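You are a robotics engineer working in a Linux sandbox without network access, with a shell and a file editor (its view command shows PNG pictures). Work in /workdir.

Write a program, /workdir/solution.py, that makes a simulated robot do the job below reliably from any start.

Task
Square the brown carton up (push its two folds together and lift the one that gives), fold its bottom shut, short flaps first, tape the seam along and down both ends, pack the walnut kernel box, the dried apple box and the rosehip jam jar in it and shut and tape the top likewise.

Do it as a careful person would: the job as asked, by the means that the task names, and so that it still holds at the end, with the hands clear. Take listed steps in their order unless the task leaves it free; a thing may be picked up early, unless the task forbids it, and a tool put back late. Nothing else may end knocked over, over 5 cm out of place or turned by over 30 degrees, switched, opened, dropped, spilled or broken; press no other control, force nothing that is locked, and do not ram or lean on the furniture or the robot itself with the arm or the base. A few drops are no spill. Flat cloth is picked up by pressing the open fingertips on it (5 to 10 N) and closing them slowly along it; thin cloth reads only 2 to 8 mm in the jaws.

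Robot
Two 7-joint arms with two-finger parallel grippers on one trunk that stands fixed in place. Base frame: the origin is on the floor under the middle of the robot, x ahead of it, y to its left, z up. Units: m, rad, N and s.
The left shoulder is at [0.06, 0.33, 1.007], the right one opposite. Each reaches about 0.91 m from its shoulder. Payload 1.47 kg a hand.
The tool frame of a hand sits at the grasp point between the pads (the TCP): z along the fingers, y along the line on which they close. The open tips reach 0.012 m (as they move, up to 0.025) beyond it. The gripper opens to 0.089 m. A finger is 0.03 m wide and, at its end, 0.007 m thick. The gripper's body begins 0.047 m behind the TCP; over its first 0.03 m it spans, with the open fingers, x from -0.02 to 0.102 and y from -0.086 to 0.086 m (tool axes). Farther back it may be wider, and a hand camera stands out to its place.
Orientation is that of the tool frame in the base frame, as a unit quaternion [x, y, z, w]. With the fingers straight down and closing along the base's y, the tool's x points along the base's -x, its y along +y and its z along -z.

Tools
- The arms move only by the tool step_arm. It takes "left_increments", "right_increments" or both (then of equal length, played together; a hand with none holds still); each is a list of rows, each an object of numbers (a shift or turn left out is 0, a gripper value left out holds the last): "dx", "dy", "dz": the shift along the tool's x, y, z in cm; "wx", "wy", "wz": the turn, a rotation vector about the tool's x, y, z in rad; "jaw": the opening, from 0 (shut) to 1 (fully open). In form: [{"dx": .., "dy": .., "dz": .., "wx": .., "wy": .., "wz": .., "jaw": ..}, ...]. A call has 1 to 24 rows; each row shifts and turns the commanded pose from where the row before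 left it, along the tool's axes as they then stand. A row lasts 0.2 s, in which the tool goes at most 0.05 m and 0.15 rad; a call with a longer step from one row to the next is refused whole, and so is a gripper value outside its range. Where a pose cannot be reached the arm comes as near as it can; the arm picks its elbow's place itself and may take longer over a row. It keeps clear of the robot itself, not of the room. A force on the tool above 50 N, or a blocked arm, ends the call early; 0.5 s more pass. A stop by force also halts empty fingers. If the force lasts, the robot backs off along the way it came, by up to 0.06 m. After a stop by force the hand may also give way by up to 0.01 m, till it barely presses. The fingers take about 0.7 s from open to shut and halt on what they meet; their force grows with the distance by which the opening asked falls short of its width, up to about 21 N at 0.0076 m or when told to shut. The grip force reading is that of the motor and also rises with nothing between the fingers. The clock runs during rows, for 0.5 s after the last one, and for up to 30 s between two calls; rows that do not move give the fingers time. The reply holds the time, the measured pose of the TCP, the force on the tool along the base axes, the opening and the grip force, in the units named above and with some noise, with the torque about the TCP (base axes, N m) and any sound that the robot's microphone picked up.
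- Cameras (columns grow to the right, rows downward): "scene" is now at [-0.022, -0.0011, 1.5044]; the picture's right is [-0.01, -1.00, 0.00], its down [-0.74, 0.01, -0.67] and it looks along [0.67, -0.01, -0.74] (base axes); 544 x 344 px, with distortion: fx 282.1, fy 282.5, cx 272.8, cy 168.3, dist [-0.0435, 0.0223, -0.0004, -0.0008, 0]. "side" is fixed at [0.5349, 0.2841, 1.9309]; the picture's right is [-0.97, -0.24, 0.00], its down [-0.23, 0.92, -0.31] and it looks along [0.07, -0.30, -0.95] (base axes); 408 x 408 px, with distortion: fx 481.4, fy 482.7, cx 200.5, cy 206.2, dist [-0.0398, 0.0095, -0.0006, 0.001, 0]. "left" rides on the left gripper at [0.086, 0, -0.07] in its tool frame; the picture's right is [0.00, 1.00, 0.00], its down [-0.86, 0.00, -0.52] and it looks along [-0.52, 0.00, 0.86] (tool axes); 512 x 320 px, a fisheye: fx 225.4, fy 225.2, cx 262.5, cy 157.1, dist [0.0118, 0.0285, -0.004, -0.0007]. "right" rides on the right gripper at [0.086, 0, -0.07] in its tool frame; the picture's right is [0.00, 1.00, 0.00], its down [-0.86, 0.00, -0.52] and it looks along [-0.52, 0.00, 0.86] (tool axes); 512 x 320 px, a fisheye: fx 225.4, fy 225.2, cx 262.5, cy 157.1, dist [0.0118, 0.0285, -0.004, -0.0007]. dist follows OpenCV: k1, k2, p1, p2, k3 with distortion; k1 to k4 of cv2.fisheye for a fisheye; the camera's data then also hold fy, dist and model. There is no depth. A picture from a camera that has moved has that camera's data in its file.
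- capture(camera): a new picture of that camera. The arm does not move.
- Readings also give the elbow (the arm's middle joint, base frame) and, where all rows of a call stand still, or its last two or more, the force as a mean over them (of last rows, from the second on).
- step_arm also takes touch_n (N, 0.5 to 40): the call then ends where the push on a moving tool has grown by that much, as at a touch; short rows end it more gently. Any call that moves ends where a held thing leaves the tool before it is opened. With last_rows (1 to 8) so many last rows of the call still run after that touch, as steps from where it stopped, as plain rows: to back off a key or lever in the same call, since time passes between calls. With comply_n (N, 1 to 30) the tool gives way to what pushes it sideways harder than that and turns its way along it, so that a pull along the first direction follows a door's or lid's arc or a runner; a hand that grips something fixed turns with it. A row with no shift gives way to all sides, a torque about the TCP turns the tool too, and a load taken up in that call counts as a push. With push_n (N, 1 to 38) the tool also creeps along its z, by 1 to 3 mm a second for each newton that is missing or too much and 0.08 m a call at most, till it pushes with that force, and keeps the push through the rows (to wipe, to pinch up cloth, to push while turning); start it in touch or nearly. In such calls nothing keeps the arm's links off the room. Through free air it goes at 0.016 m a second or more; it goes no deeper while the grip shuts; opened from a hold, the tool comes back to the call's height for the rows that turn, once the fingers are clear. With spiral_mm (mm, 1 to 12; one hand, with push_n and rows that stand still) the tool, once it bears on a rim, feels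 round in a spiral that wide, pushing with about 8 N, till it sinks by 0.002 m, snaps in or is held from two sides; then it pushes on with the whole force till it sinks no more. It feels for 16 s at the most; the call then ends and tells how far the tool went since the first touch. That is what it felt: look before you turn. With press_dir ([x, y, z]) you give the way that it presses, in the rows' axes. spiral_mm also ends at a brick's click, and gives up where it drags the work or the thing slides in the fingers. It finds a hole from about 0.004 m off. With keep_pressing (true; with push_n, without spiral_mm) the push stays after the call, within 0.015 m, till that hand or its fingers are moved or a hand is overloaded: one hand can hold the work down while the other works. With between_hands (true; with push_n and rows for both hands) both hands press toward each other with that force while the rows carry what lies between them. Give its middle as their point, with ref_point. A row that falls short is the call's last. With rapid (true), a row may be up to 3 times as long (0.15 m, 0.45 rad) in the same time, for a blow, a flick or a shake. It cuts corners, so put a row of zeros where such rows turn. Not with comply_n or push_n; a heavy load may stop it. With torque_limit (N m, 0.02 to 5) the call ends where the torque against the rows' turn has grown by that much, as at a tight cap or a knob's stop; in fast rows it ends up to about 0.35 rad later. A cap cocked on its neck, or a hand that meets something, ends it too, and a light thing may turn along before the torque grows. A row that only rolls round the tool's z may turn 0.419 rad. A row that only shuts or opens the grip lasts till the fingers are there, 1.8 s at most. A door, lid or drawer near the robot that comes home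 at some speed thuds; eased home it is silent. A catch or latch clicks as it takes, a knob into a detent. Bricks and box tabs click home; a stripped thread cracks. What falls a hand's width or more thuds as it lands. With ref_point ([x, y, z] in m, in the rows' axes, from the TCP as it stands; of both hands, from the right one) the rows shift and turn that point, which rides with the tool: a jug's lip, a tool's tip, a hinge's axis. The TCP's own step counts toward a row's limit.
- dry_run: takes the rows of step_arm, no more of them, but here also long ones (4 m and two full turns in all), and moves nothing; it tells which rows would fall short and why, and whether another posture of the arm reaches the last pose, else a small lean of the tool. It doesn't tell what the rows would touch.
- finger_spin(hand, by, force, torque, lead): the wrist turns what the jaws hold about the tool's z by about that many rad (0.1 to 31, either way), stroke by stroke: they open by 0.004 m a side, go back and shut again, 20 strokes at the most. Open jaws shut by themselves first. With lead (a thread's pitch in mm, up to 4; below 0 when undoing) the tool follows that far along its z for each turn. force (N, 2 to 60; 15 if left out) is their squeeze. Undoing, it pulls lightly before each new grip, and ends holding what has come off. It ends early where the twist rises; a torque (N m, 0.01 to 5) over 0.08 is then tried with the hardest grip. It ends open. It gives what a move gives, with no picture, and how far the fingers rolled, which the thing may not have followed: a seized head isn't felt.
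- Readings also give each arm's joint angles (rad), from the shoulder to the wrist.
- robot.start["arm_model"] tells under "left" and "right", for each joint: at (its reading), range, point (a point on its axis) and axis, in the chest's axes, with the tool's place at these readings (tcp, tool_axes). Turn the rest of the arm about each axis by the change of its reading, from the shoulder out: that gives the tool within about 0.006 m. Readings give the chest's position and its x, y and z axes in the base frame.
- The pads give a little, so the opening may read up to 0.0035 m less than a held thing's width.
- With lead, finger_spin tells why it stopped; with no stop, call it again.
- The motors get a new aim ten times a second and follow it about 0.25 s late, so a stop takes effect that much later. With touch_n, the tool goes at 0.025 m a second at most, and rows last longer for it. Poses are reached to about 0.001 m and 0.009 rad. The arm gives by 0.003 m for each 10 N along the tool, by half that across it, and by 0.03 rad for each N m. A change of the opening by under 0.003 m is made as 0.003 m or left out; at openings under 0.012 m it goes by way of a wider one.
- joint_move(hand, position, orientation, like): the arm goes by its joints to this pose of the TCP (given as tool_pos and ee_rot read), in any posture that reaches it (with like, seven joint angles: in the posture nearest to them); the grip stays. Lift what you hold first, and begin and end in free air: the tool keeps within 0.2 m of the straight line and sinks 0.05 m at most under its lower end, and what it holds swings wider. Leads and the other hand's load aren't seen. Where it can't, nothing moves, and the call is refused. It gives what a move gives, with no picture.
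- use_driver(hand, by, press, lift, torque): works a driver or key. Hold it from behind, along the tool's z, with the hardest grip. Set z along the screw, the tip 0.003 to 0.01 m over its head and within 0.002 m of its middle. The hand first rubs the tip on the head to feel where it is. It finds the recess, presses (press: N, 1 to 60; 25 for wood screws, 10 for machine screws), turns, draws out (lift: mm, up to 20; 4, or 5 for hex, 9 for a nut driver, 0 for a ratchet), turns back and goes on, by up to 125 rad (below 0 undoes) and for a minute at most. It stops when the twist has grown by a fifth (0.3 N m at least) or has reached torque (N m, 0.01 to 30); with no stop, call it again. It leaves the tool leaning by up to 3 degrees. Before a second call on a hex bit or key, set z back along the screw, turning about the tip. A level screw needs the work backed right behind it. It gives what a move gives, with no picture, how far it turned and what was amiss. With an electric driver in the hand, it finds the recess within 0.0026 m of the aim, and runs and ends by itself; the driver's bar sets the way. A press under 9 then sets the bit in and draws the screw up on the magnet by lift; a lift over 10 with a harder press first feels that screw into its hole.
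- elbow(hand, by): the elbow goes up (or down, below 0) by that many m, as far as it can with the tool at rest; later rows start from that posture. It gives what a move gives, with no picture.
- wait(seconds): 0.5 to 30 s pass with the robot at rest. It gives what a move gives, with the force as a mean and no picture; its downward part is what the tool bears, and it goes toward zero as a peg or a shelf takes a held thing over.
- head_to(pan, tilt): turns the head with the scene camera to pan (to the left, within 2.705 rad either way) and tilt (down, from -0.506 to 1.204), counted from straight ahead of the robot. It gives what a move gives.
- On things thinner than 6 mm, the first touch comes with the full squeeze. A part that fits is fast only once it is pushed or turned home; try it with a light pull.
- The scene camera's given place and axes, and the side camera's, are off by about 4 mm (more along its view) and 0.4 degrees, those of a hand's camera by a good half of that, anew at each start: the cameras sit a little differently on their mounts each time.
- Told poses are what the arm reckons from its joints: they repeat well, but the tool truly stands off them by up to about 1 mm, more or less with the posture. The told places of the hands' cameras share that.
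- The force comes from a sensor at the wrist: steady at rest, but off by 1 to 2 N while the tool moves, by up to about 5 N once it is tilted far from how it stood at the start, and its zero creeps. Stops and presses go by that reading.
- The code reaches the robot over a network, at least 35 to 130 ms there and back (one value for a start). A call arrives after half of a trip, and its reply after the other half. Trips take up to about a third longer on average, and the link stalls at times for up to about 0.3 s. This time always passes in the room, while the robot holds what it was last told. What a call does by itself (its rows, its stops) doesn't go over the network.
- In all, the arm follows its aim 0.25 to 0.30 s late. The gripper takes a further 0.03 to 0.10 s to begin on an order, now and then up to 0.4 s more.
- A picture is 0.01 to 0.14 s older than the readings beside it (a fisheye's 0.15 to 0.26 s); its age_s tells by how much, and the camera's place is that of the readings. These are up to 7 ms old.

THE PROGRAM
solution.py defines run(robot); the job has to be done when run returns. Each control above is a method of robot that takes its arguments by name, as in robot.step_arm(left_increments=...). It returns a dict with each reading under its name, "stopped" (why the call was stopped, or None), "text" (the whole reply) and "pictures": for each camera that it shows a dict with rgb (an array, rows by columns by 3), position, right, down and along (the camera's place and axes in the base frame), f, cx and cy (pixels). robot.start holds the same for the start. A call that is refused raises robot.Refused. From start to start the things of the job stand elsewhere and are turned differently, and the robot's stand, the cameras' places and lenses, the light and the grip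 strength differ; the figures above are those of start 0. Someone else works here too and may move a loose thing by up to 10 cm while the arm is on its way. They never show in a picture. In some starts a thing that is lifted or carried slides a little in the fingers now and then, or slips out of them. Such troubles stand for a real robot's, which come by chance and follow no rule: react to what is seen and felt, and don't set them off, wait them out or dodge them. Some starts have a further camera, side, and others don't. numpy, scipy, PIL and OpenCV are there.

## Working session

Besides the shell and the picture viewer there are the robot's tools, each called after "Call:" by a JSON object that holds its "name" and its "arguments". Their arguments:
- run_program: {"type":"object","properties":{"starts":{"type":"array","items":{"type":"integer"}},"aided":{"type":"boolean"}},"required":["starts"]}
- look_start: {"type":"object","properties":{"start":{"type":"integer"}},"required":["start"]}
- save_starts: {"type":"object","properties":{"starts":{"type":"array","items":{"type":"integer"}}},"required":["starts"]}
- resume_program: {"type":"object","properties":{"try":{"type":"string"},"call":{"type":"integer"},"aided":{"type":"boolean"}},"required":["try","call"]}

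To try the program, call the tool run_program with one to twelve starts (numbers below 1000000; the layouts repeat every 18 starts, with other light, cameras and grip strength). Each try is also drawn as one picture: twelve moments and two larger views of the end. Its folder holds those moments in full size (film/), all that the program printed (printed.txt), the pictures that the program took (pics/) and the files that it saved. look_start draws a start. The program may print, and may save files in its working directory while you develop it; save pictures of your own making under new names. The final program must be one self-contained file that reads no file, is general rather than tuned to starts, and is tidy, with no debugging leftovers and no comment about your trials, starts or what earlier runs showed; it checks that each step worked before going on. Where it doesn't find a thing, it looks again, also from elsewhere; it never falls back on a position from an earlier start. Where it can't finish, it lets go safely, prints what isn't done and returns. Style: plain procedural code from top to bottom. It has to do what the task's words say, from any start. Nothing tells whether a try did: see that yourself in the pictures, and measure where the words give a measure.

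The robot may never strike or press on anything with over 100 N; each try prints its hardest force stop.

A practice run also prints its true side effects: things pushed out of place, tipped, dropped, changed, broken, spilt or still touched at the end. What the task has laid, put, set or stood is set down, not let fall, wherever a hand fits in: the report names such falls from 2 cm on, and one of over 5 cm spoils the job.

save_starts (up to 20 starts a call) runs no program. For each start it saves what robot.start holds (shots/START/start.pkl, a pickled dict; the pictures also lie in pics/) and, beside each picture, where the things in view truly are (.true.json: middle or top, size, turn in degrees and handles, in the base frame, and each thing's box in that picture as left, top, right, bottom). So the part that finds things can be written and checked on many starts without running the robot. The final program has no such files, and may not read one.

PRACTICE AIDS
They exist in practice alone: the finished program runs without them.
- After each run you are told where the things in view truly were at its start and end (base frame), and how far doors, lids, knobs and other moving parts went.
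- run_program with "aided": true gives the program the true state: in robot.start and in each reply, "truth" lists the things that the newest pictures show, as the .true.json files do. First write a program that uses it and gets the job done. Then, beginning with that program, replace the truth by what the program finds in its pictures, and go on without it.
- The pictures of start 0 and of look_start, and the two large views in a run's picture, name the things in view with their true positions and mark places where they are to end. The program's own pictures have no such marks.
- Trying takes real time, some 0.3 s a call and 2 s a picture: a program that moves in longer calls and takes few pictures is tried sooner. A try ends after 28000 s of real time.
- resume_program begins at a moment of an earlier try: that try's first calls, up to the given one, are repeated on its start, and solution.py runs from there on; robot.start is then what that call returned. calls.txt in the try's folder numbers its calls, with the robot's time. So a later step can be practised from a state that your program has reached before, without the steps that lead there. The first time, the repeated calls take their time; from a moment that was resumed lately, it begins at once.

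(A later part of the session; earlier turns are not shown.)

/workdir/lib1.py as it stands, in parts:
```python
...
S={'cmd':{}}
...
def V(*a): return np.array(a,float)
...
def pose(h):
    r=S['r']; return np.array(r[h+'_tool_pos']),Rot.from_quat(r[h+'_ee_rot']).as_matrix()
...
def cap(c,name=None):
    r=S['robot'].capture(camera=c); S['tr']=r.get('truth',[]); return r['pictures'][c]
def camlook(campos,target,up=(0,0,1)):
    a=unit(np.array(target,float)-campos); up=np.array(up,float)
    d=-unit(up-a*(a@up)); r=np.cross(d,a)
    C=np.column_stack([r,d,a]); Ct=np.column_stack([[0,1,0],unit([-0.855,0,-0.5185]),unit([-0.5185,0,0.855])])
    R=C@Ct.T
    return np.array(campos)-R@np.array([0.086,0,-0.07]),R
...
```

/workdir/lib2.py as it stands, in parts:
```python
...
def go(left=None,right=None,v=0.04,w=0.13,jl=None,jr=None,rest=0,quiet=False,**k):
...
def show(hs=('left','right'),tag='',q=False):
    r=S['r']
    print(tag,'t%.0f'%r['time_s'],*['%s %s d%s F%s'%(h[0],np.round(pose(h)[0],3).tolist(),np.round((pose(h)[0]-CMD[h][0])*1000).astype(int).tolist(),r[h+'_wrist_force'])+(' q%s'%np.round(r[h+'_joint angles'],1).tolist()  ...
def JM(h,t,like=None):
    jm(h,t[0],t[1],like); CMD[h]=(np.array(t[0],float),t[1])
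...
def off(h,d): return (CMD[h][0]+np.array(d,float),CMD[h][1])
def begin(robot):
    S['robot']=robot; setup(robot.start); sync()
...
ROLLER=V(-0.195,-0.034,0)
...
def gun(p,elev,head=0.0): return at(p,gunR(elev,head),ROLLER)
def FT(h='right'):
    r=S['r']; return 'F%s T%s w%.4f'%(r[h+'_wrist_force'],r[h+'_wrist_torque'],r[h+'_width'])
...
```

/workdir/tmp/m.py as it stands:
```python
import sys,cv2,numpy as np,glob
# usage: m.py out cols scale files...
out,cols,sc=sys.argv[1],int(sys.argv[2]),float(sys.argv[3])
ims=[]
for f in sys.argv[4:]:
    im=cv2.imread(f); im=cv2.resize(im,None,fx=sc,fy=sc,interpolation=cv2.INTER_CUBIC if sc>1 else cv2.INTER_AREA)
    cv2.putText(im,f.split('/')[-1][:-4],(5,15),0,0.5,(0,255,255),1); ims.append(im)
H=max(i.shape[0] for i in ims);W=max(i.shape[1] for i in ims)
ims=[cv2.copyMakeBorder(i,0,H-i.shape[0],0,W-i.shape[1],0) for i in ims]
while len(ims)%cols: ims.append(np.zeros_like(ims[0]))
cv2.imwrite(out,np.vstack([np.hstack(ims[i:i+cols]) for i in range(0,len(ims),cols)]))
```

Call:
{"name": "run_program", "arguments": {"starts": [0], "aided": true}}

```text
start 0: the program ran to its end; ended at 55 s after 30 calls; force stops 0; side effects: parcel gun is still touched; picture: runs/016_start0/film.png
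truly, at the start (base frame, m): brown carton middle [0.674, -0.18, 0.742], turned -90.0 degrees; walnut kernel box middle [0.626, 0.177, 0.769], turned -15.0 degrees; brown carton inside top [0.632, -0.18, 0.813], turned -90.0 degrees; dried apple box middle [0.601, 0.085, 0.767], turned -10.0 degrees; rosehip jam jar middle [0.65, 0.266, 0.781], turned -5.0 degrees; brown carton left bottom flap middle [0.595, -0.15, 0.748], turned to 0.0 degrees (shut 90.0, open 0.0); brown carton front bottom flap middle [0.591, -0.18, 0.742], turned to 0.0 degrees (shut 90.0, open 0.0); brown carton back bottom flap middle [0.591, -0.32, 0.751], turned to 0.0 degrees (shut 90.0, open 0.0); brown carton left wall middle [0.674, -0.15, 0.748], turned to 2.0 degrees (shut 90.0, open 0.0); brown carton back wall middle [0.674, -0.32, 0.751], turned to 178.0 degrees (shut 90.0, open 0.0)
truly, at the end (base frame, m): brown carton middle [0.655, -0.17, 0.742], turned -89.0 degrees; walnut kernel box middle [0.626, 0.177, 0.769], turned -15.0 degrees; brown carton inside top [0.613, -0.171, 0.813], turned -89.0 degrees; dried apple box middle [0.601, 0.085, 0.767], turned -10.0 degrees; rosehip jam jar middle [0.65, 0.266, 0.781], turned -5.0 degrees; blue tape gun middle [0.782, 0.007, 0.893], turned 85.0 degrees; produce board middle [0.625, 0.174, 0.744], turned -15.0 degrees; brown carton left top flap middle [0.735, -0.139, 0.748], turned to 0.0 degrees (shut 90.0, open 0.0); brown carton front top flap middle [0.739, -0.169, 0.742], turned to 0.0 degrees (shut 90.0, open 0.0); brown carton left wall middle [0.655, -0.14, 0.748], turned to 2.0 degrees (shut 90.0, open 0.0); carton leaflet middle [1.01, -0.18, 0.873], turned -90.0 degrees; brown carton left bottom flap middle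 [0.575, -0.142, 0.748], turned to 0.0 degrees (shut 90.0, open 0.0); brown carton front bottom flap middle [0.571, -0.172, 0.742], turned to 0.1 degrees (shut 90.0, open 0.0); yellow t-shirt middle [0.971, 0.418, 0.772], its own corners (two of the hem, then the upper outer ends) [[0.975, 0.339, 0.741], [0.967, 0.411, 0.741], [1.069, 0.467, 0.741], [0.894, 0.363, 0.741]], the middle of its top edge [0.993, 0.502, 0.745], 21% lying open; brown carton back top flap middle [0.742, -0.309, 0.751], turned to 0.0 degrees (shut 90.0, open 0.0); brown carton back wall middle [0.658, -0.31, 0.751], turned to 178.0 degrees (shut 90.0, open 0.0)
truly, parts that move: brown carton left bottom flap turns from 90 (shut) to 0 (open) degrees: 0 at the start, 0 to 0 on the way, 0 at the end; brown carton front bottom flap turns from 90 (shut) to 0 (open) degrees: 0 at the start, 0 to 0.1 on the way, 0.1 at the end; brown carton back bottom flap turns from 90 (shut) to 0 (open) degrees: 0 at the start, 0 to 0 on the way, 0 at the end; brown carton left wall turns from 90 (shut) to 0 (open) degrees: 2 at the start, 2 to 2 on the way, 2 at the end; brown carton back wall turns from 90 (shut) to 0 (open) degrees: 178 at the start, 178 to 178 on the way, 178 at the end; brown carton front top flap turns from 90 (shut) to 0 (open) degrees: 0 at the start, 0 to 0 on the way, 0 at the end; brown carton left top flap turns from 90 (shut) to 0 (open) degrees: 0 at the start, 0 to 0 on the way, 0 at the end; brown carton back top flap turns from 90 (shut) to 0 (open) degrees: 0 at the start, 0 to 0 on the way, 0 at the end
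jm right t 6.2 p [ 0.8981 -0.188   0.8774] F [-0.9, 0.3, -2.4] T [0.01, -0.3, -0.05] w 0.0887 q [-0.27, 1.52, 0.92, 1.06, 2.71, 1.09, 2.48] el [0.35, -0.37, 0.99] the right wrist leant on something, up to 29 N
jm right t 15.2 p [ 0.6653 -0.5289  0.9197] F [0.2, 0.2, 0.0] T [-0.03, 0.03, 0.0] w 0.0887 q [-0.99, 0.98, 1.2, 1.25, -0.89, 1.47, -3.04] el [0.24, -0.51, 1.16]
jaw 0.022 21.0
 t31 r [0.6, -0.351, 1.08] d[0, -1, 0] F[-0.4, 0.5, -5.9] q[-1.3, 1.3, 1.8, 2.6, 0.3, -1.3, -1.5]
 t35 r [0.78, -0.065, 0.995] d[0, -1, 0] F[-0.5, 0.7, -6.5] q[-0.0, 1.5, 1.4, 1.3, 0.1, -1.3, -1.4]
F[-0.5, 0.7, -6.5] T[0.08, -0.36, -0.12] w0.0220
jm left t 36.7 p [0.7693 0.1392 0.8433] F [0.5, 1.2, -0.7] T [-0.19, 0.06, -0.06] w 0.0887 q [-0.12, 1.08, 0.4, 0.97, 0.41, 1.06, 1.52] el [0.34, 0.34, 1.1]
 t40 r [0.78, -0.065, 0.949] d[0, 0, 0] F[-1.0, 0.7, -4.8] stopped in row 14 (right hand): the force on the tool changed by as much as was asked; the commanded
F[-1.0, 0.7, -4.8] T[0.16, -0.33, -0.09] w0.0220
F[-0.8, 0.0, 0.5] T[0.21, -0.28, -0.07] w0.0220
[ 0.7803 -0.0607  0.9493] F[-0.1, -0.2, 1.1] T[0.19, -0.32, -0.08] w0.0220
[ 0.7797 -0.0549  0.9493] F[-1.3, 0.0, 1.4] T[0.25, -0.28, -0.06] w0.0220
[ 0.7804 -0.0353  0.949 ] F[-0.7, 0.0, 1.9] T[0.23, -0.25, -0.08] w0.0220
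[ 0.78   -0.0156  0.949 ] F[-0.5, -0.2, 1.9] T[0.24, -0.31, -0.06] w0.0220
[0.7796 0.0044 0.949 ] F[-0.7, 0.0, 1.5] T[0.21, -0.28, -0.11] w0.0220
[0.7797 0.0246 0.9489] F[-0.3, -0.2, 1.6] T[0.2, -0.35, -0.1] w0.0220
['brown carton', 'walnut kernel box', 'brown carton inside', 'dried apple box', 'rosehip jam jar', 'blue tape gun', 'produce board', 'brown carton left top flap', 'brown carton front top flap', 'brown carton left wall', 'carton leaflet', 'brown carton left bottom flap', 'brown carton front bottom flap', 'yellow t-shirt', 'brown carton back top flap', 'brown carton back wall']
```

```bash
cd /workdir; ls runs/016_start0/pics | grep png | tr '\n' ' '; P=runs/016_start0/pics; python3 tmp/m.py tmp/a.png 3 1.0 $P/002_right.png $(ls $P/0[1-3]*_left.png | sed -n '1p;2p;5p;8p') $P/029_scene.png
```

```text
000_left.png 000_right.png 000_scene.png 000_side.png 003_right.png 018_left.png 021_left.png 024_left.png 026_left.png 029_left.png 031_left.png 033_left.png 036_left.png 037_scene.png 038_side.png [ WARN:0@0.010] global loadsave.cpp:275 findDecoder imread_('runs/016_start0/pics/002_right.png'): can't open/read file: check file path/integrity
Traceback (most recent call last):
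  File "/workdir/tmp/m.py", line 6, in <module>
    im=cv2.imread(f); im=cv2.resize(im,None,fx=sc,fy=sc,interpolation=cv2.INTER_CUBIC if sc>1 else cv2.INTER_AREA)
                         ~~~~~~~~~~^^^^^^^^^^^^^^^^^^^^^^^^^^^^^^^^^^^^^^^^^^^^^^^^^^^^^^^^^^^^^^^^^^^^^^^^^^^^^^^
cv2.error: OpenCV(4.12.0) /io/opencv/modules/imgproc/src/resize.cpp:4208: error: (-215:Assertion failed) !ssize.empty() in function 'resize'
```

View /workdir/tmp/a.png

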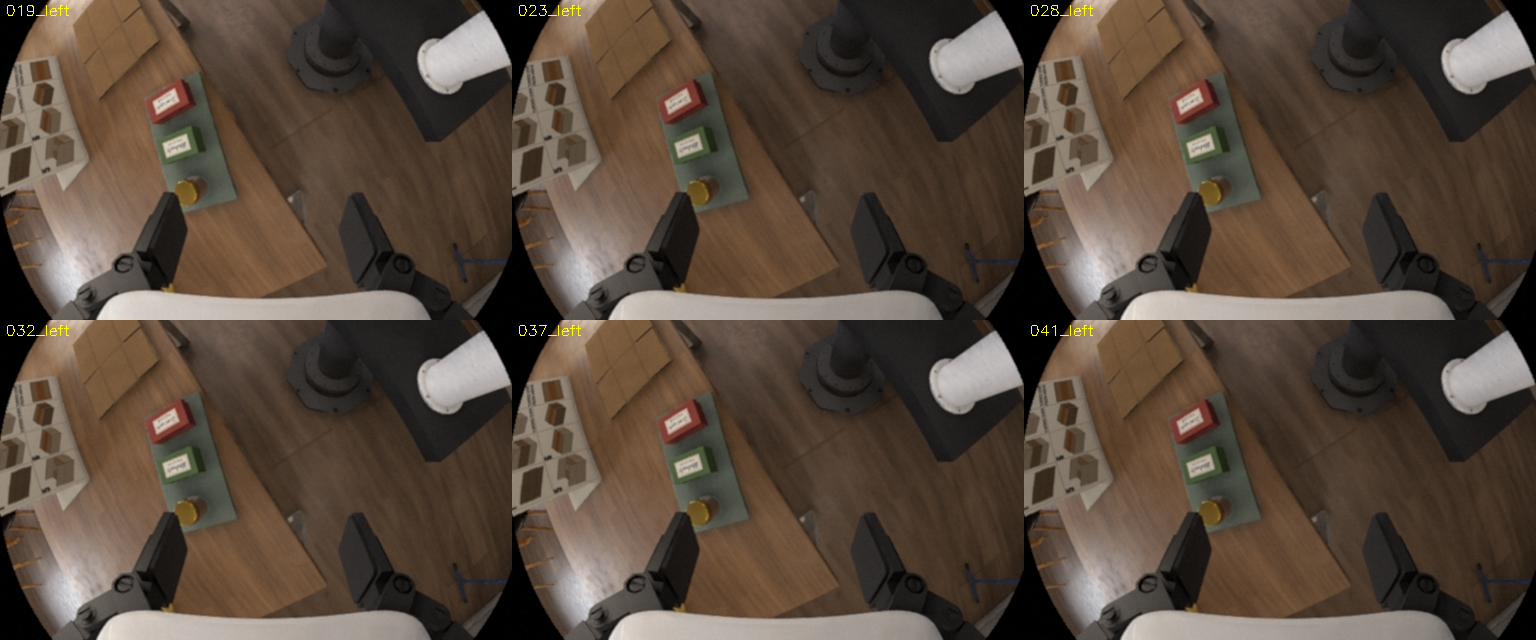

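```bash
cd /workdir; P=runs/016_start0/pics; python3 tmp/m.py tmp/a.png 2 1.4 $P/003_right.png $P/018_left.png $P/021_left.png $P/036_left.png
```

```text
(no output)
```

View /workdir/tmp/a.png

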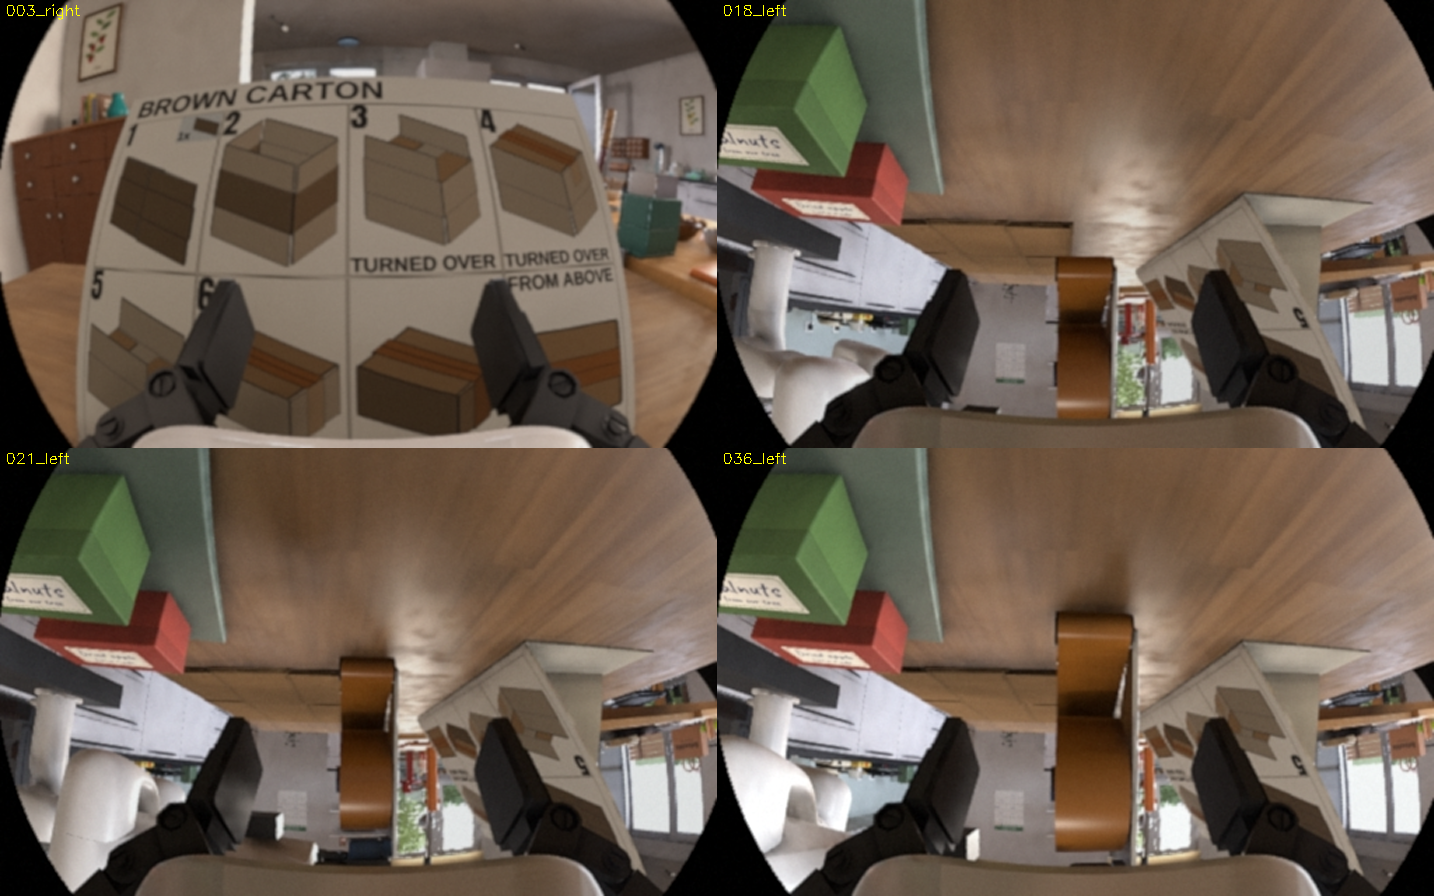

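```bash
cd /workdir; P=runs/016_start0/pics; python3 - <<'EOF'
import cv2,numpy as np
a=cv2.imread('runs/016_start0/pics/038_side.png'); b=cv2.imread('runs/016_start0/pics/037_scene.png')
a=cv2.resize(a[60:300,60:300],None,fx=3,fy=3,interpolation=cv2.INTER_CUBIC); b=cv2.resize(b[20:260,150:390],None,fx=3,fy=3,interpolation=cv2.INTER_CUBIC)
cv2.imwrite('tmp/a.png',np.hstack([a,b]))
EOF
```

```text
(no output)
```

View /workdir/tmp/a.png

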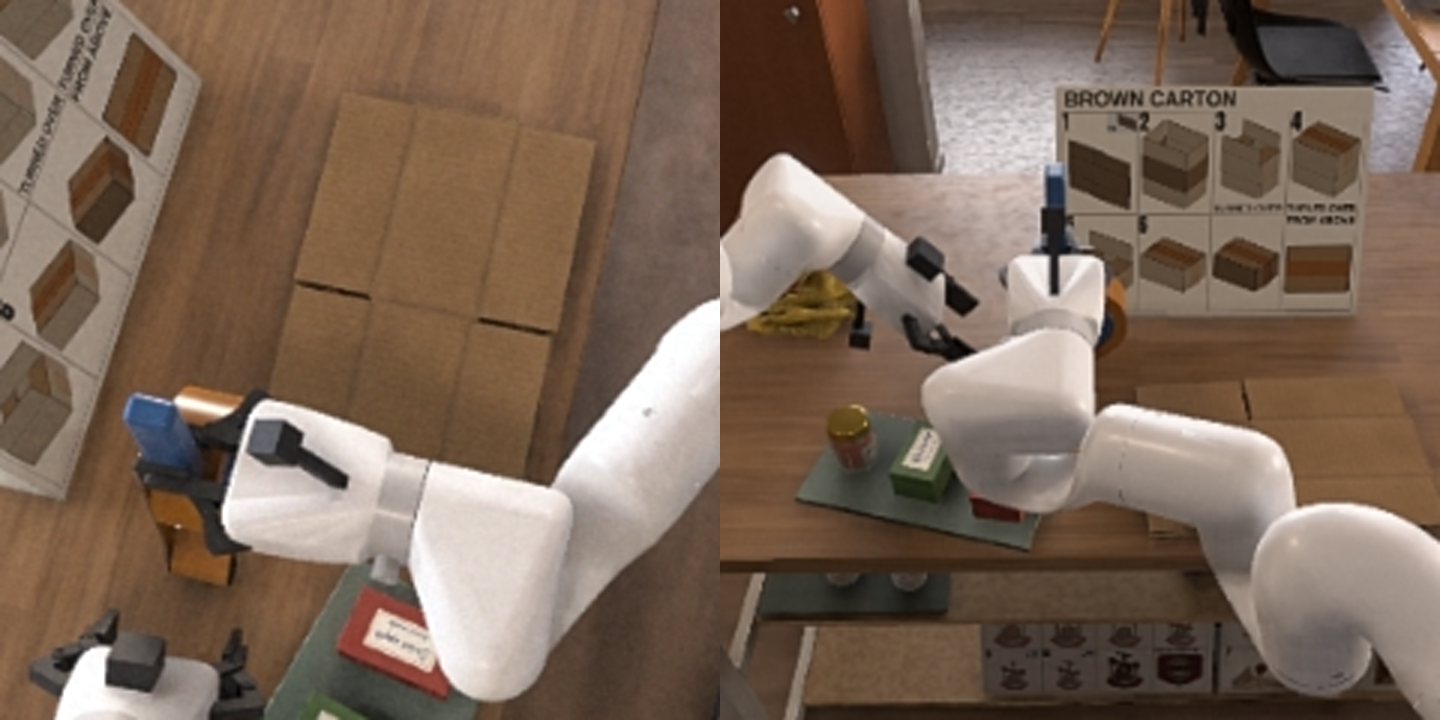

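```bash
cd /workdir; tail -4 runs/016_start0/calls.txt; cat > tmp/e1.py <<'EOF'
def run(robot):
    begin(robot)
    go(off('left',[0,0.1,0.03]),None,quiet=True)
    for i in range(4):
        go(None,off('right',[0,0.01,0.012]),v=0.005,rest=3,quiet=True); print(pose('right')[0],FT())
    cap('left'); cap('side'); print([t['name'] for t in S['tr'] if 'tape' in t['name']])
EOF
cat lib1.py lib2.py tmp/e1.py > solution.py
```

```text
27 54.1 s step_arm
28 54.2 s capture
29 54.4 s capture
30 54.5 s capture
```

Call:
{"name": "resume_program", "arguments": {"try": "016_start0", "call": 30, "aided": true}}

```text
start 0: the program ran to its end; ended at 63 s after 7 calls; force stops 0; side effects: parcel gun is still touched; picture: runs/017_start0/film.png
truly, at the start (base frame, m): brown carton middle [0.674, -0.18, 0.742], turned -90.0 degrees; walnut kernel box middle [0.626, 0.177, 0.769], turned -15.0 degrees; brown carton inside top [0.632, -0.18, 0.813], turned -90.0 degrees; dried apple box middle [0.601, 0.085, 0.767], turned -10.0 degrees; rosehip jam jar middle [0.65, 0.266, 0.781], turned -5.0 degrees; brown carton left bottom flap middle [0.595, -0.15, 0.748], turned to 0.0 degrees (shut 90.0, open 0.0); brown carton front bottom flap middle [0.591, -0.18, 0.742], turned to 0.0 degrees (shut 90.0, open 0.0); brown carton back bottom flap middle [0.591, -0.32, 0.751], turned to 0.0 degrees (shut 90.0, open 0.0); brown carton left wall middle [0.674, -0.15, 0.748], turned to 2.0 degrees (shut 90.0, open 0.0); brown carton back wall middle [0.674, -0.32, 0.751], turned to 178.0 degrees (shut 90.0, open 0.0)
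truly, at the end (base frame, m): brown carton middle [0.655, -0.17, 0.742], turned -89.0 degrees; walnut kernel box middle [0.626, 0.177, 0.769], turned -15.0 degrees; brown carton inside top [0.613, -0.171, 0.813], turned -89.0 degrees; dried apple box middle [0.601, 0.085, 0.767], turned -10.0 degrees; rosehip jam jar middle [0.65, 0.266, 0.781], turned -5.0 degrees; blue tape gun middle [0.781, 0.025, 0.918], turned 173.0 degrees; produce board middle [0.625, 0.174, 0.744], turned -15.0 degrees; yellow t-shirt middle [0.971, 0.418, 0.772], its own corners (two of the hem, then the upper outer ends) [[0.975, 0.339, 0.741], [0.967, 0.411, 0.741], [1.069, 0.467, 0.741], [0.894, 0.363, 0.741]], the middle of its top edge [0.993, 0.502, 0.745], 21% lying open; brown carton left top flap middle [0.735, -0.139, 0.748], turned to 0.0 degrees (shut 90.0, open 0.0); brown carton left wall middle [0.655, -0.14, 0.748], turned to 2.0 degrees (shut 90.0, open 0.0); brown carton front top flap middle [0.739, -0.169, 0.742], turned to 0.0 degrees (shut 90.0, open 0.0); carton leaflet middle [1.01, -0.18, 0.873], turned -90.0 degrees; brown carton left bottom flap middle [0.575, -0.142, 0.748], turned to 0.0 degrees (shut 90.0, open 0.0); brown carton front bottom flap middle [0.571, -0.172, 0.742], turned to 0.1 degrees (shut 90.0, open 0.0); brown carton back top flap middle [0.742, -0.309, 0.751], turned to 0.0 degrees (shut 90.0, open 0.0); brown carton back wall middle [0.658, -0.31, 0.751], turned to 178.0 degrees (shut 90.0, open 0.0)
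truly, parts that move: brown carton left bottom flap turns from 90 (shut) to 0 (open) degrees: 0 at the start, 0 to 0 on the way, 0 at the end; brown carton front bottom flap turns from 90 (shut) to 0 (open) degrees: 0 at the start, 0 to 0.1 on the way, 0.1 at the end; brown carton back bottom flap turns from 90 (shut) to 0 (open) degrees: 0 at the start, 0 to 0 on the way, 0 at the end; brown carton left wall turns from 90 (shut) to 0 (open) degrees: 2 at the start, 2 to 2 on the way, 2 at the end; brown carton back wall turns from 90 (shut) to 0 (open) degrees: 178 at the start, 178 to 178 on the way, 178 at the end; brown carton front top flap turns from 90 (shut) to 0 (open) degrees: 0 at the start, 0 to 0 on the way, 0 at the end; brown carton left top flap turns from 90 (shut) to 0 (open) degrees: 0 at the start, 0 to 0 on the way, 0 at the end; brown carton back top flap turns from 90 (shut) to 0 (open) degrees: 0 at the start, 0 to 0 on the way, 0 at the end
[0.7799 0.0345 0.9583] F[-0.9, 0.7, -6.5] T[0.09, -0.34, -0.11] w0.0220
[0.7784 0.0425 0.9704] F[-0.7, 0.7, -6.3] T[0.09, -0.32, -0.12] w0.0220
[0.7785 0.0423 0.9703] F[-0.4, 0.5, -6.3] T[0.09, -0.32, -0.08] w0.0220
[0.7785 0.0425 0.9736] F[-1.1, 0.4, -6.5] T[0.09, -0.34, -0.07] w0.0220
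['blue tape gun']
```

```bash
cd /workdir; ls runs/017_start0/pics | grep png | tr '\n' ' '; python3 - <<'EOF'
import cv2,numpy as np,glob
a=cv2.imread(sorted(glob.glob('runs/017_start0/pics/*_side.png'))[-1]); b=cv2.imread(sorted(glob.glob('runs/017_start0/pics/*_left.png'))[-1])
a=cv2.resize(a[140:300,40:200],None,fx=3,fy=3,interpolation=cv2.INTER_CUBIC); b=cv2.resize(b[80:240,150:390],None,fx=3,fy=3,interpolation=cv2.INTER_CUBIC)
cv2.imwrite('tmp/a.png',np.hstack([a,b]))
EOF
```

```text
039_side.png 046_left.png 047_side.png 
```

View /workdir/tmp/a.png

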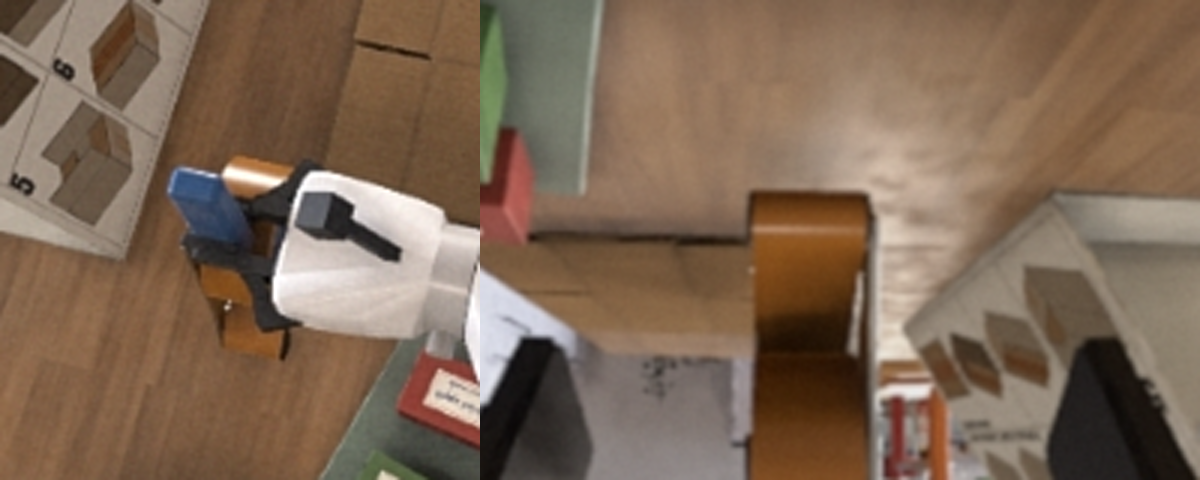

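```bash
cd /workdir; sed -n 9,16p runs/016_start0/calls.txt; cat > tmp/e1.py <<'EOF'
def run(robot):
    begin(robot)
    go(None,gun([0.66,-0.38,0.80],90),quiet=True); show(['right'],q=True); print(FT())
    go(None,gun([0.66,-0.38,0.745],90),v=0.004,touch_n=3,quiet=True); print(pose('right')[0],FT())
    go(None,off('right',[0,0,-0.003]),v=0.003,rest=3,quiet=True); print(FT())
    for i in range(6):
        go(None,off('right',[0,0.005 if i<2 else 0.02,0]),v=0.005,rest=3,quiet=True); print(pose('right')[0],FT())
    for i in range(4):
        go(None,off('right',[0,0.01,0.012]),v=0.005,rest=3,quiet=True); print(pose('right')[0],FT())
    cap('scene'); cap('side'); print([t['name'] for t in S['tr'] if 'tape' in t['name']])
EOF
cat lib1.py lib2.py tmp/e1.py > solution.py
```

```text
9 29.6 s step_arm
10 31.4 s step_arm
11 34.7 s step_arm
12 36.7 s joint_move
13 36.9 s capture
14 40.4 s step_arm
15 40.5 s capture
16 42.2 s step_arm
```

Call:
{"name": "resume_program", "arguments": {"try": "016_start0", "call": 11, "aided": true}}

```text
start 0: the program ran to its end; ended at 64 s after 15 calls; force stops 0; side effects: parcel gun is still touched; picture: runs/018_start0/film.png
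truly, at the start (base frame, m): brown carton middle [0.674, -0.18, 0.742], turned -90.0 degrees; walnut kernel box middle [0.626, 0.177, 0.769], turned -15.0 degrees; brown carton inside top [0.632, -0.18, 0.813], turned -90.0 degrees; dried apple box middle [0.601, 0.085, 0.767], turned -10.0 degrees; rosehip jam jar middle [0.65, 0.266, 0.781], turned -5.0 degrees; brown carton left bottom flap middle [0.595, -0.15, 0.748], turned to 0.0 degrees (shut 90.0, open 0.0); brown carton front bottom flap middle [0.591, -0.18, 0.742], turned to 0.0 degrees (shut 90.0, open 0.0); brown carton back bottom flap middle [0.591, -0.32, 0.751], turned to 0.0 degrees (shut 90.0, open 0.0); brown carton left wall middle [0.674, -0.15, 0.748], turned to 2.0 degrees (shut 90.0, open 0.0); brown carton back wall middle [0.674, -0.32, 0.751], turned to 178.0 degrees (shut 90.0, open 0.0)
truly, at the end (base frame, m): brown carton middle [0.655, -0.17, 0.742], turned -89.0 degrees; walnut kernel box middle [0.626, 0.177, 0.769], turned -15.0 degrees; brown carton inside top [0.613, -0.171, 0.813], turned -89.0 degrees; dried apple box middle [0.601, 0.085, 0.767], turned -10.0 degrees; rosehip jam jar middle [0.65, 0.266, 0.781], turned -5.0 degrees; blue tape gun middle [0.663, -0.301, 0.946], turned 174.0 degrees; brown carton back wall middle [0.658, -0.31, 0.751], turned to 178.0 degrees (shut 90.0, open 0.0); brown carton back top flap middle [0.742, -0.309, 0.751], turned to 0.0 degrees (shut 90.0, open 0.0); brown carton back bottom flap middle [0.574, -0.312, 0.751], turned to 0.0 degrees (shut 90.0, open 0.0); brown carton left wall middle [0.655, -0.14, 0.748], turned to 2.0 degrees (shut 90.0, open 0.0); brown carton front top flap middle [0.739, -0.169, 0.742], turned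 to 0.0 degrees (shut 90.0, open 0.0); brown carton front bottom flap middle [0.571, -0.172, 0.742], turned to 0.1 degrees (shut 90.0, open 0.0); brown carton left top flap middle [0.735, -0.139, 0.748], turned to 0.0 degrees (shut 90.0, open 0.0); brown carton left bottom flap middle [0.575, -0.142, 0.748], turned to 0.0 degrees (shut 90.0, open 0.0); carton leaflet middle [1.01, -0.18, 0.873], turned -90.0 degrees
truly, parts that move: brown carton left bottom flap turns from 90 (shut) to 0 (open) degrees: 0 at the start, 0 to 0 on the way, 0 at the end; brown carton front bottom flap turns from 90 (shut) to 0 (open) degrees: 0 at the start, 0 to 0.1 on the way, 0.1 at the end; brown carton back bottom flap turns from 90 (shut) to 0 (open) degrees: 0 at the start, 0 to 0 on the way, 0 at the end; brown carton left wall turns from 90 (shut) to 0 (open) degrees: 2 at the start, 2 to 2 on the way, 2 at the end; brown carton back wall turns from 90 (shut) to 0 (open) degrees: 178 at the start, 178 to 178 on the way, 178 at the end; brown carton front top flap turns from 90 (shut) to 0 (open) degrees: 0 at the start, 0 to 0 on the way, 0 at the end; brown carton left top flap turns from 90 (shut) to 0 (open) degrees: 0 at the start, 0 to 0 on the way, 0 at the end; brown carton back top flap turns from 90 (shut) to 0 (open) degrees: 0 at the start, 0 to 0 on the way, 0 at the end
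 t37 r [0.661, -0.413, 0.996] d[1, 1, 1] F[-0.8, 0.9, -5.9] q[-1.3, 1.4, 1.4, 2.4, -0.1, -1.1, -1.3]
F[-0.8, 0.9, -5.9] T[0.1, -0.26, -0.12] w0.0220
[ 0.6618 -0.4143  0.9579] F[-0.7, 1.0, -5.3] T[0.11, -0.38, -0.17] w0.0220
F[-1.1, -0.4, 0.5] T[0.17, -0.23, -0.03] w0.0220
[ 0.6609 -0.4098  0.9581] F[-0.3, -0.2, 1.0] T[0.13, -0.31, -0.13] w0.0220
[ 0.6612 -0.4049  0.9583] F[-0.8, -0.5, 2.4] T[0.17, -0.27, -0.08] w0.0220
[ 0.6618 -0.3852  0.9588] F[-0.9, -0.5, 2.2] T[0.17, -0.31, -0.07] w0.0220
[ 0.6616 -0.3648  0.9594] F[-0.6, -0.8, 3.7] T[0.14, -0.27, -0.09] w0.0220
[ 0.6616 -0.3452  0.9604] F[-1.1, -1.1, 5.1] T[0.13, -0.25, -0.08] w0.0220
[ 0.6615 -0.3251  0.9609] F[-0.7, -0.8, 5.8] T[0.2, -0.21, -0.1] w0.0220
[ 0.6611 -0.3133  0.9668] F[-0.5, 0.7, -6.3] T[0.09, -0.32, -0.12] w0.0220
[ 0.6605 -0.3034  0.9785] F[-0.9, 0.4, -6.2] T[0.09, -0.31, -0.07] w0.0220
[ 0.6609 -0.2931  0.9901] F[-0.6, 0.5, -6.5] T[0.09, -0.35, -0.08] w0.0220
[ 0.6611 -0.2827  1.0025] F[-0.6, 0.6, -6.7] T[0.08, -0.38, -0.09] w0.0220
['blue tape gun']
```

```bash
cd /workdir; cat > tmp/v.py <<'EOF'
import sys,glob,cv2,numpy as np
# usage: v.py run  spec...   spec = cam[:index[:x0,y0,x1,y1]] ; height H
run=sorted(glob.glob('runs/%s_*'%sys.argv[1]))[0]; H=int(sys.argv[2]); cols=int(sys.argv[3]); ims=[]
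for s in sys.argv[4:]:
    s=s.split(':'); fs=sorted(glob.glob(run+'/pics/*_%s.png'%s[0])) if s[0]!='film' else sorted(glob.glob(run+'/film/*.png'))
    idx=[-1] if len(s)<2 or s[1]=='' else (range(len(fs)) if s[1]=='all' else [int(i) for i in s[1].split(',')])
    for i in idx:
        f=fs[i]; im=cv2.imread(f)
        if len(s)>2: x0,y0,x1,y1=map(int,s[2].split(',')); im=im[y0:y1,x0:x1]
        k=H/im.shape[0]; im=cv2.resize(im,(int(im.shape[1]*k),H),interpolation=cv2.INTER_CUBIC if k>1 else cv2.INTER_AREA)
        cv2.putText(im,f.split('/')[-1][:-4],(3,14),0,0.45,(0,255,255),1); ims.append(im)
rows=[np.hstack(ims[i:i+cols]) for i in range(0,len(ims),cols)]; W=max(r.shape[1] for r in rows)
cv2.imwrite('tmp/a.png',np.vstack([np.pad(r,((0,0),(0,W-r.shape[1]),(0,0))) for r in rows]))
EOF
python3 tmp/v.py 018 450 2 side:-1:100,20,300,220 scene:-1:250,60,450,260
```

```text
(no output)
```

View /workdir/tmp/a.png

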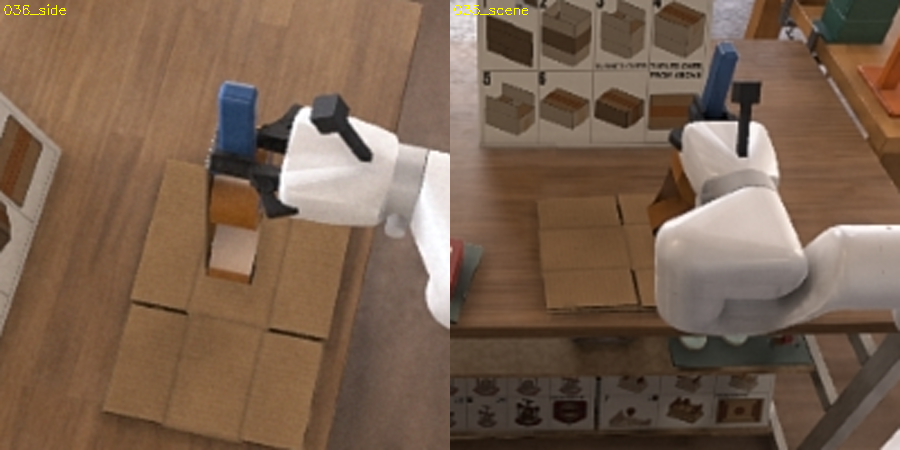

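```bash
cd /workdir; tail -1 runs/018_start0/calls.txt; cat > tmp/e1.py <<'EOF'
def run(robot):
    begin(robot)
    go(None,gun([0.66,-0.05,0.88],90),quiet=True); print(FT())
    cap('side')
    p,R=camlook(V(0.74,0.08,0.86),V(0.66,-0.2,0.80),up=(0,0,-1))
    JM('left',(p+V(0,0.0,0.0),R)) if 0 else None
    go(None,gun([0.60,-0.05,0.95],90,0.0),quiet=True); cap('scene')
EOF
cat lib1.py lib2.py tmp/e1.py > solution.py; python3 tmp/m.py tmp/a.png 3 1.0 $(ls runs/005_start0/pics/0[1-9]*_left.png | tail -6)
```

```text
26 63.6 s capture
```

View /workdir/tmp/a.png

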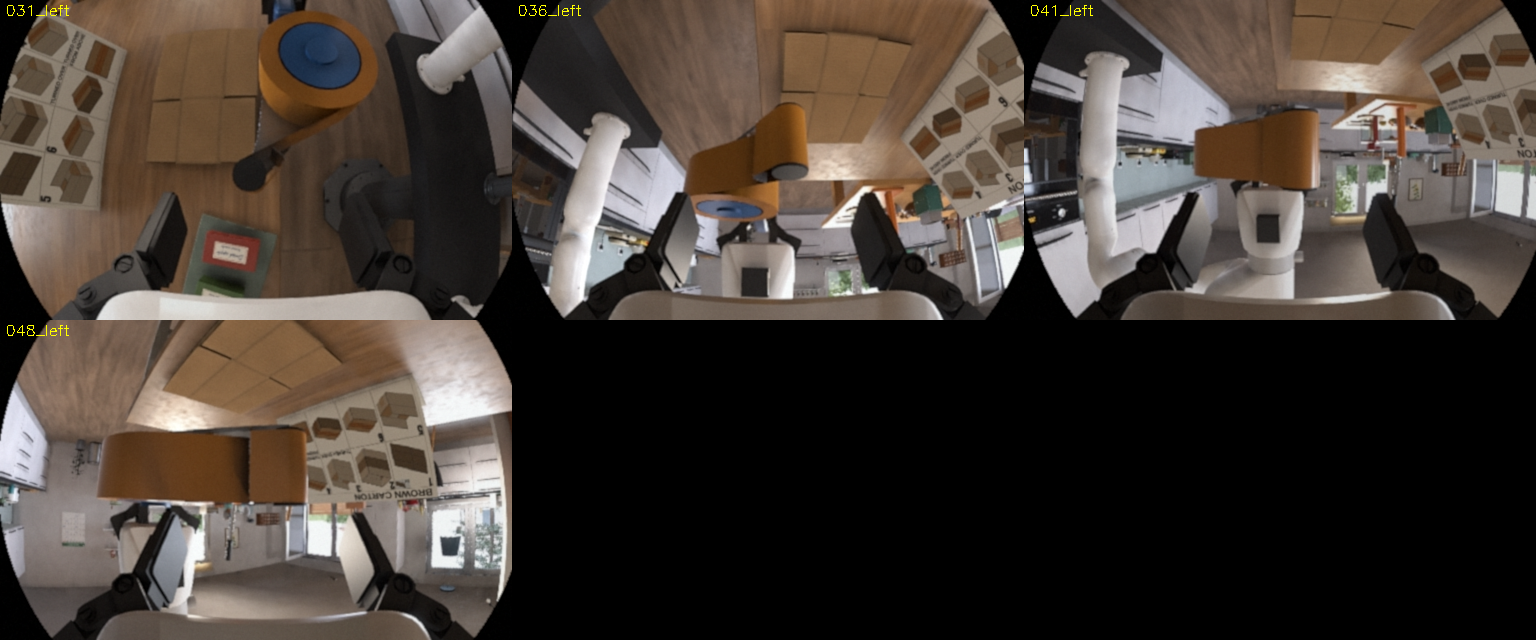

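Call:
{"name": "resume_program", "arguments": {"try": "018_start0", "call": 26}}

```text
start 0: the program ran to its end; ended at 67 s after 4 calls; force stops 0; side effects: parcel gun is still touched; picture: runs/019_start0/film.png
truly, at the start (base frame, m): brown carton middle [0.674, -0.18, 0.742], turned -90.0 degrees; walnut kernel box middle [0.626, 0.177, 0.769], turned -15.0 degrees; brown carton inside top [0.632, -0.18, 0.813], turned -90.0 degrees; dried apple box middle [0.601, 0.085, 0.767], turned -10.0 degrees; rosehip jam jar middle [0.65, 0.266, 0.781], turned -5.0 degrees; brown carton left bottom flap middle [0.595, -0.15, 0.748], turned to 0.0 degrees (shut 90.0, open 0.0); brown carton front bottom flap middle [0.591, -0.18, 0.742], turned to 0.0 degrees (shut 90.0, open 0.0); brown carton back bottom flap middle [0.591, -0.32, 0.751], turned to 0.0 degrees (shut 90.0, open 0.0); brown carton left wall middle [0.674, -0.15, 0.748], turned to 2.0 degrees (shut 90.0, open 0.0); brown carton back wall middle [0.674, -0.32, 0.751], turned to 178.0 degrees (shut 90.0, open 0.0)
truly, at the end (base frame, m): brown carton middle [0.655, -0.17, 0.742], turned -89.0 degrees; walnut kernel box middle [0.626, 0.177, 0.769], turned -15.0 degrees; dried apple box middle [0.601, 0.085, 0.767], turned -10.0 degrees; rosehip jam jar middle [0.65, 0.266, 0.781], turned -5.0 degrees; blue tape gun middle [0.602, -0.101, 1.088], turned 179.0 degrees; brown carton left bottom flap middle [0.575, -0.142, 0.748], turned to 0.0 degrees (shut 90.0, open 0.0); brown carton left wall middle [0.655, -0.14, 0.748], turned to 2.0 degrees (shut 90.0, open 0.0); brown carton front bottom flap middle [0.571, -0.172, 0.742], turned to 0.1 degrees (shut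 90.0, open 0.0); brown carton left top flap middle [0.735, -0.139, 0.748], turned to 0.0 degrees (shut 90.0, open 0.0); brown carton front top flap middle [0.739, -0.169, 0.742], turned to 0.0 degrees (shut 90.0, open 0.0)
truly, parts that move: brown carton left bottom flap turns from 90 (shut) to 0 (open) degrees: 0 at the start, 0 to 0 on the way, 0 at the end; brown carton front bottom flap turns from 90 (shut) to 0 (open) degrees: 0 at the start, 0 to 0.1 on the way, 0.1 at the end; brown carton back bottom flap turns from 90 (shut) to 0 (open) degrees: 0 at the start, 0 to 0 on the way, 0 at the end; brown carton left wall turns from 90 (shut) to 0 (open) degrees: 2 at the start, 2 to 2 on the way, 2 at the end; brown carton back wall turns from 90 (shut) to 0 (open) degrees: 178 at the start, 178 to 178 on the way, 178 at the end; brown carton left top flap turns from 90 (shut) to 0 (open) degrees: 0 at the start, 0 to 0 on the way, 0 at the end; brown carton front top flap turns from 90 (shut) to 0 (open) degrees: 0 at the start, 0 to 0 on the way, 0 at the end; brown carton back top flap turns from 90 (shut) to 0 (open) degrees: 0 at the start, 0 to 0 on the way, 0 at the end
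F[-0.3, 0.6, -6.5] T[0.09, -0.37, -0.12] w0.0220
```

```bash
cd /workdir; python3 tmp/v.py 019 450 2 side:-1:100,20,300,220 scene:-1:250,60,450,260; python3 - <<'EOF'
import cv2,numpy as np
a=cv2.imread('/workdir/runs/005_start0/pics/031_left.png')[0:210,200:410]; a=cv2.resize(a,(900,900),interpolation=cv2.INTER_CUBIC)
a=(255*(a/255.)**0.7).astype(np.uint8)
b=cv2.imread('/workdir/tmp/a.png'); cv2.imwrite('/workdir/tmp/a.png',np.vstack([b,a]))
EOF
```

```text
(no output)
```

View /workdir/tmp/a.png

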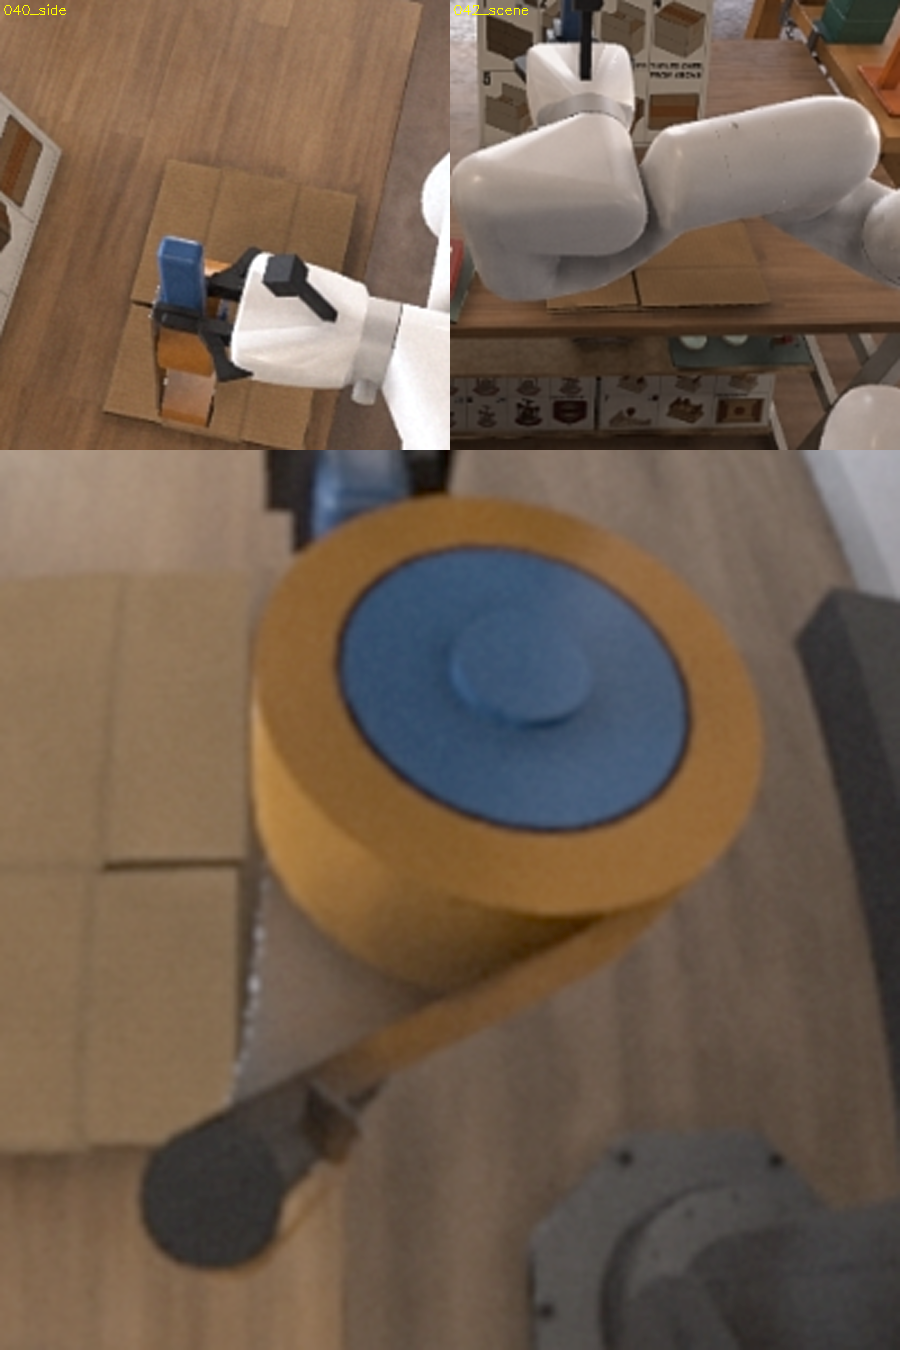

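```bash
cd /workdir; cat > tmp/e1.py <<'EOF'
def run(robot):
    begin(robot)
    for elev,y0,d in ((45,-0.38,1),(20,-0.38,1),(125,-0.30,1),(90,-0.28,-1)):
        go(None,gun([0.66,y0,0.80],elev),quiet=True); print('elev',elev,FT())
        go(None,gun([0.66,y0,0.745],elev),v=0.004,touch_n=3,quiet=True)
        go(None,off('right',[0,0,-0.004]),v=0.003,rest=10,quiet=True); p,R=pose('right'); print(' ',p+R@ROLLER,FT())
        go(None,off('right',[0,0.05*d,0]),v=0.005,rest=3,quiet=True); print(' ',FT())
        go(None,off('right',[0,0.02*d,0.03]),v=0.005,rest=3,quiet=True); print(' ',FT())
    go(None,gun([0.66,-0.05,0.88],90),quiet=True); print(FT())
    cap('side')
EOF
cat lib1.py lib2.py tmp/e1.py > solution.py
```

```text
(no output)
```

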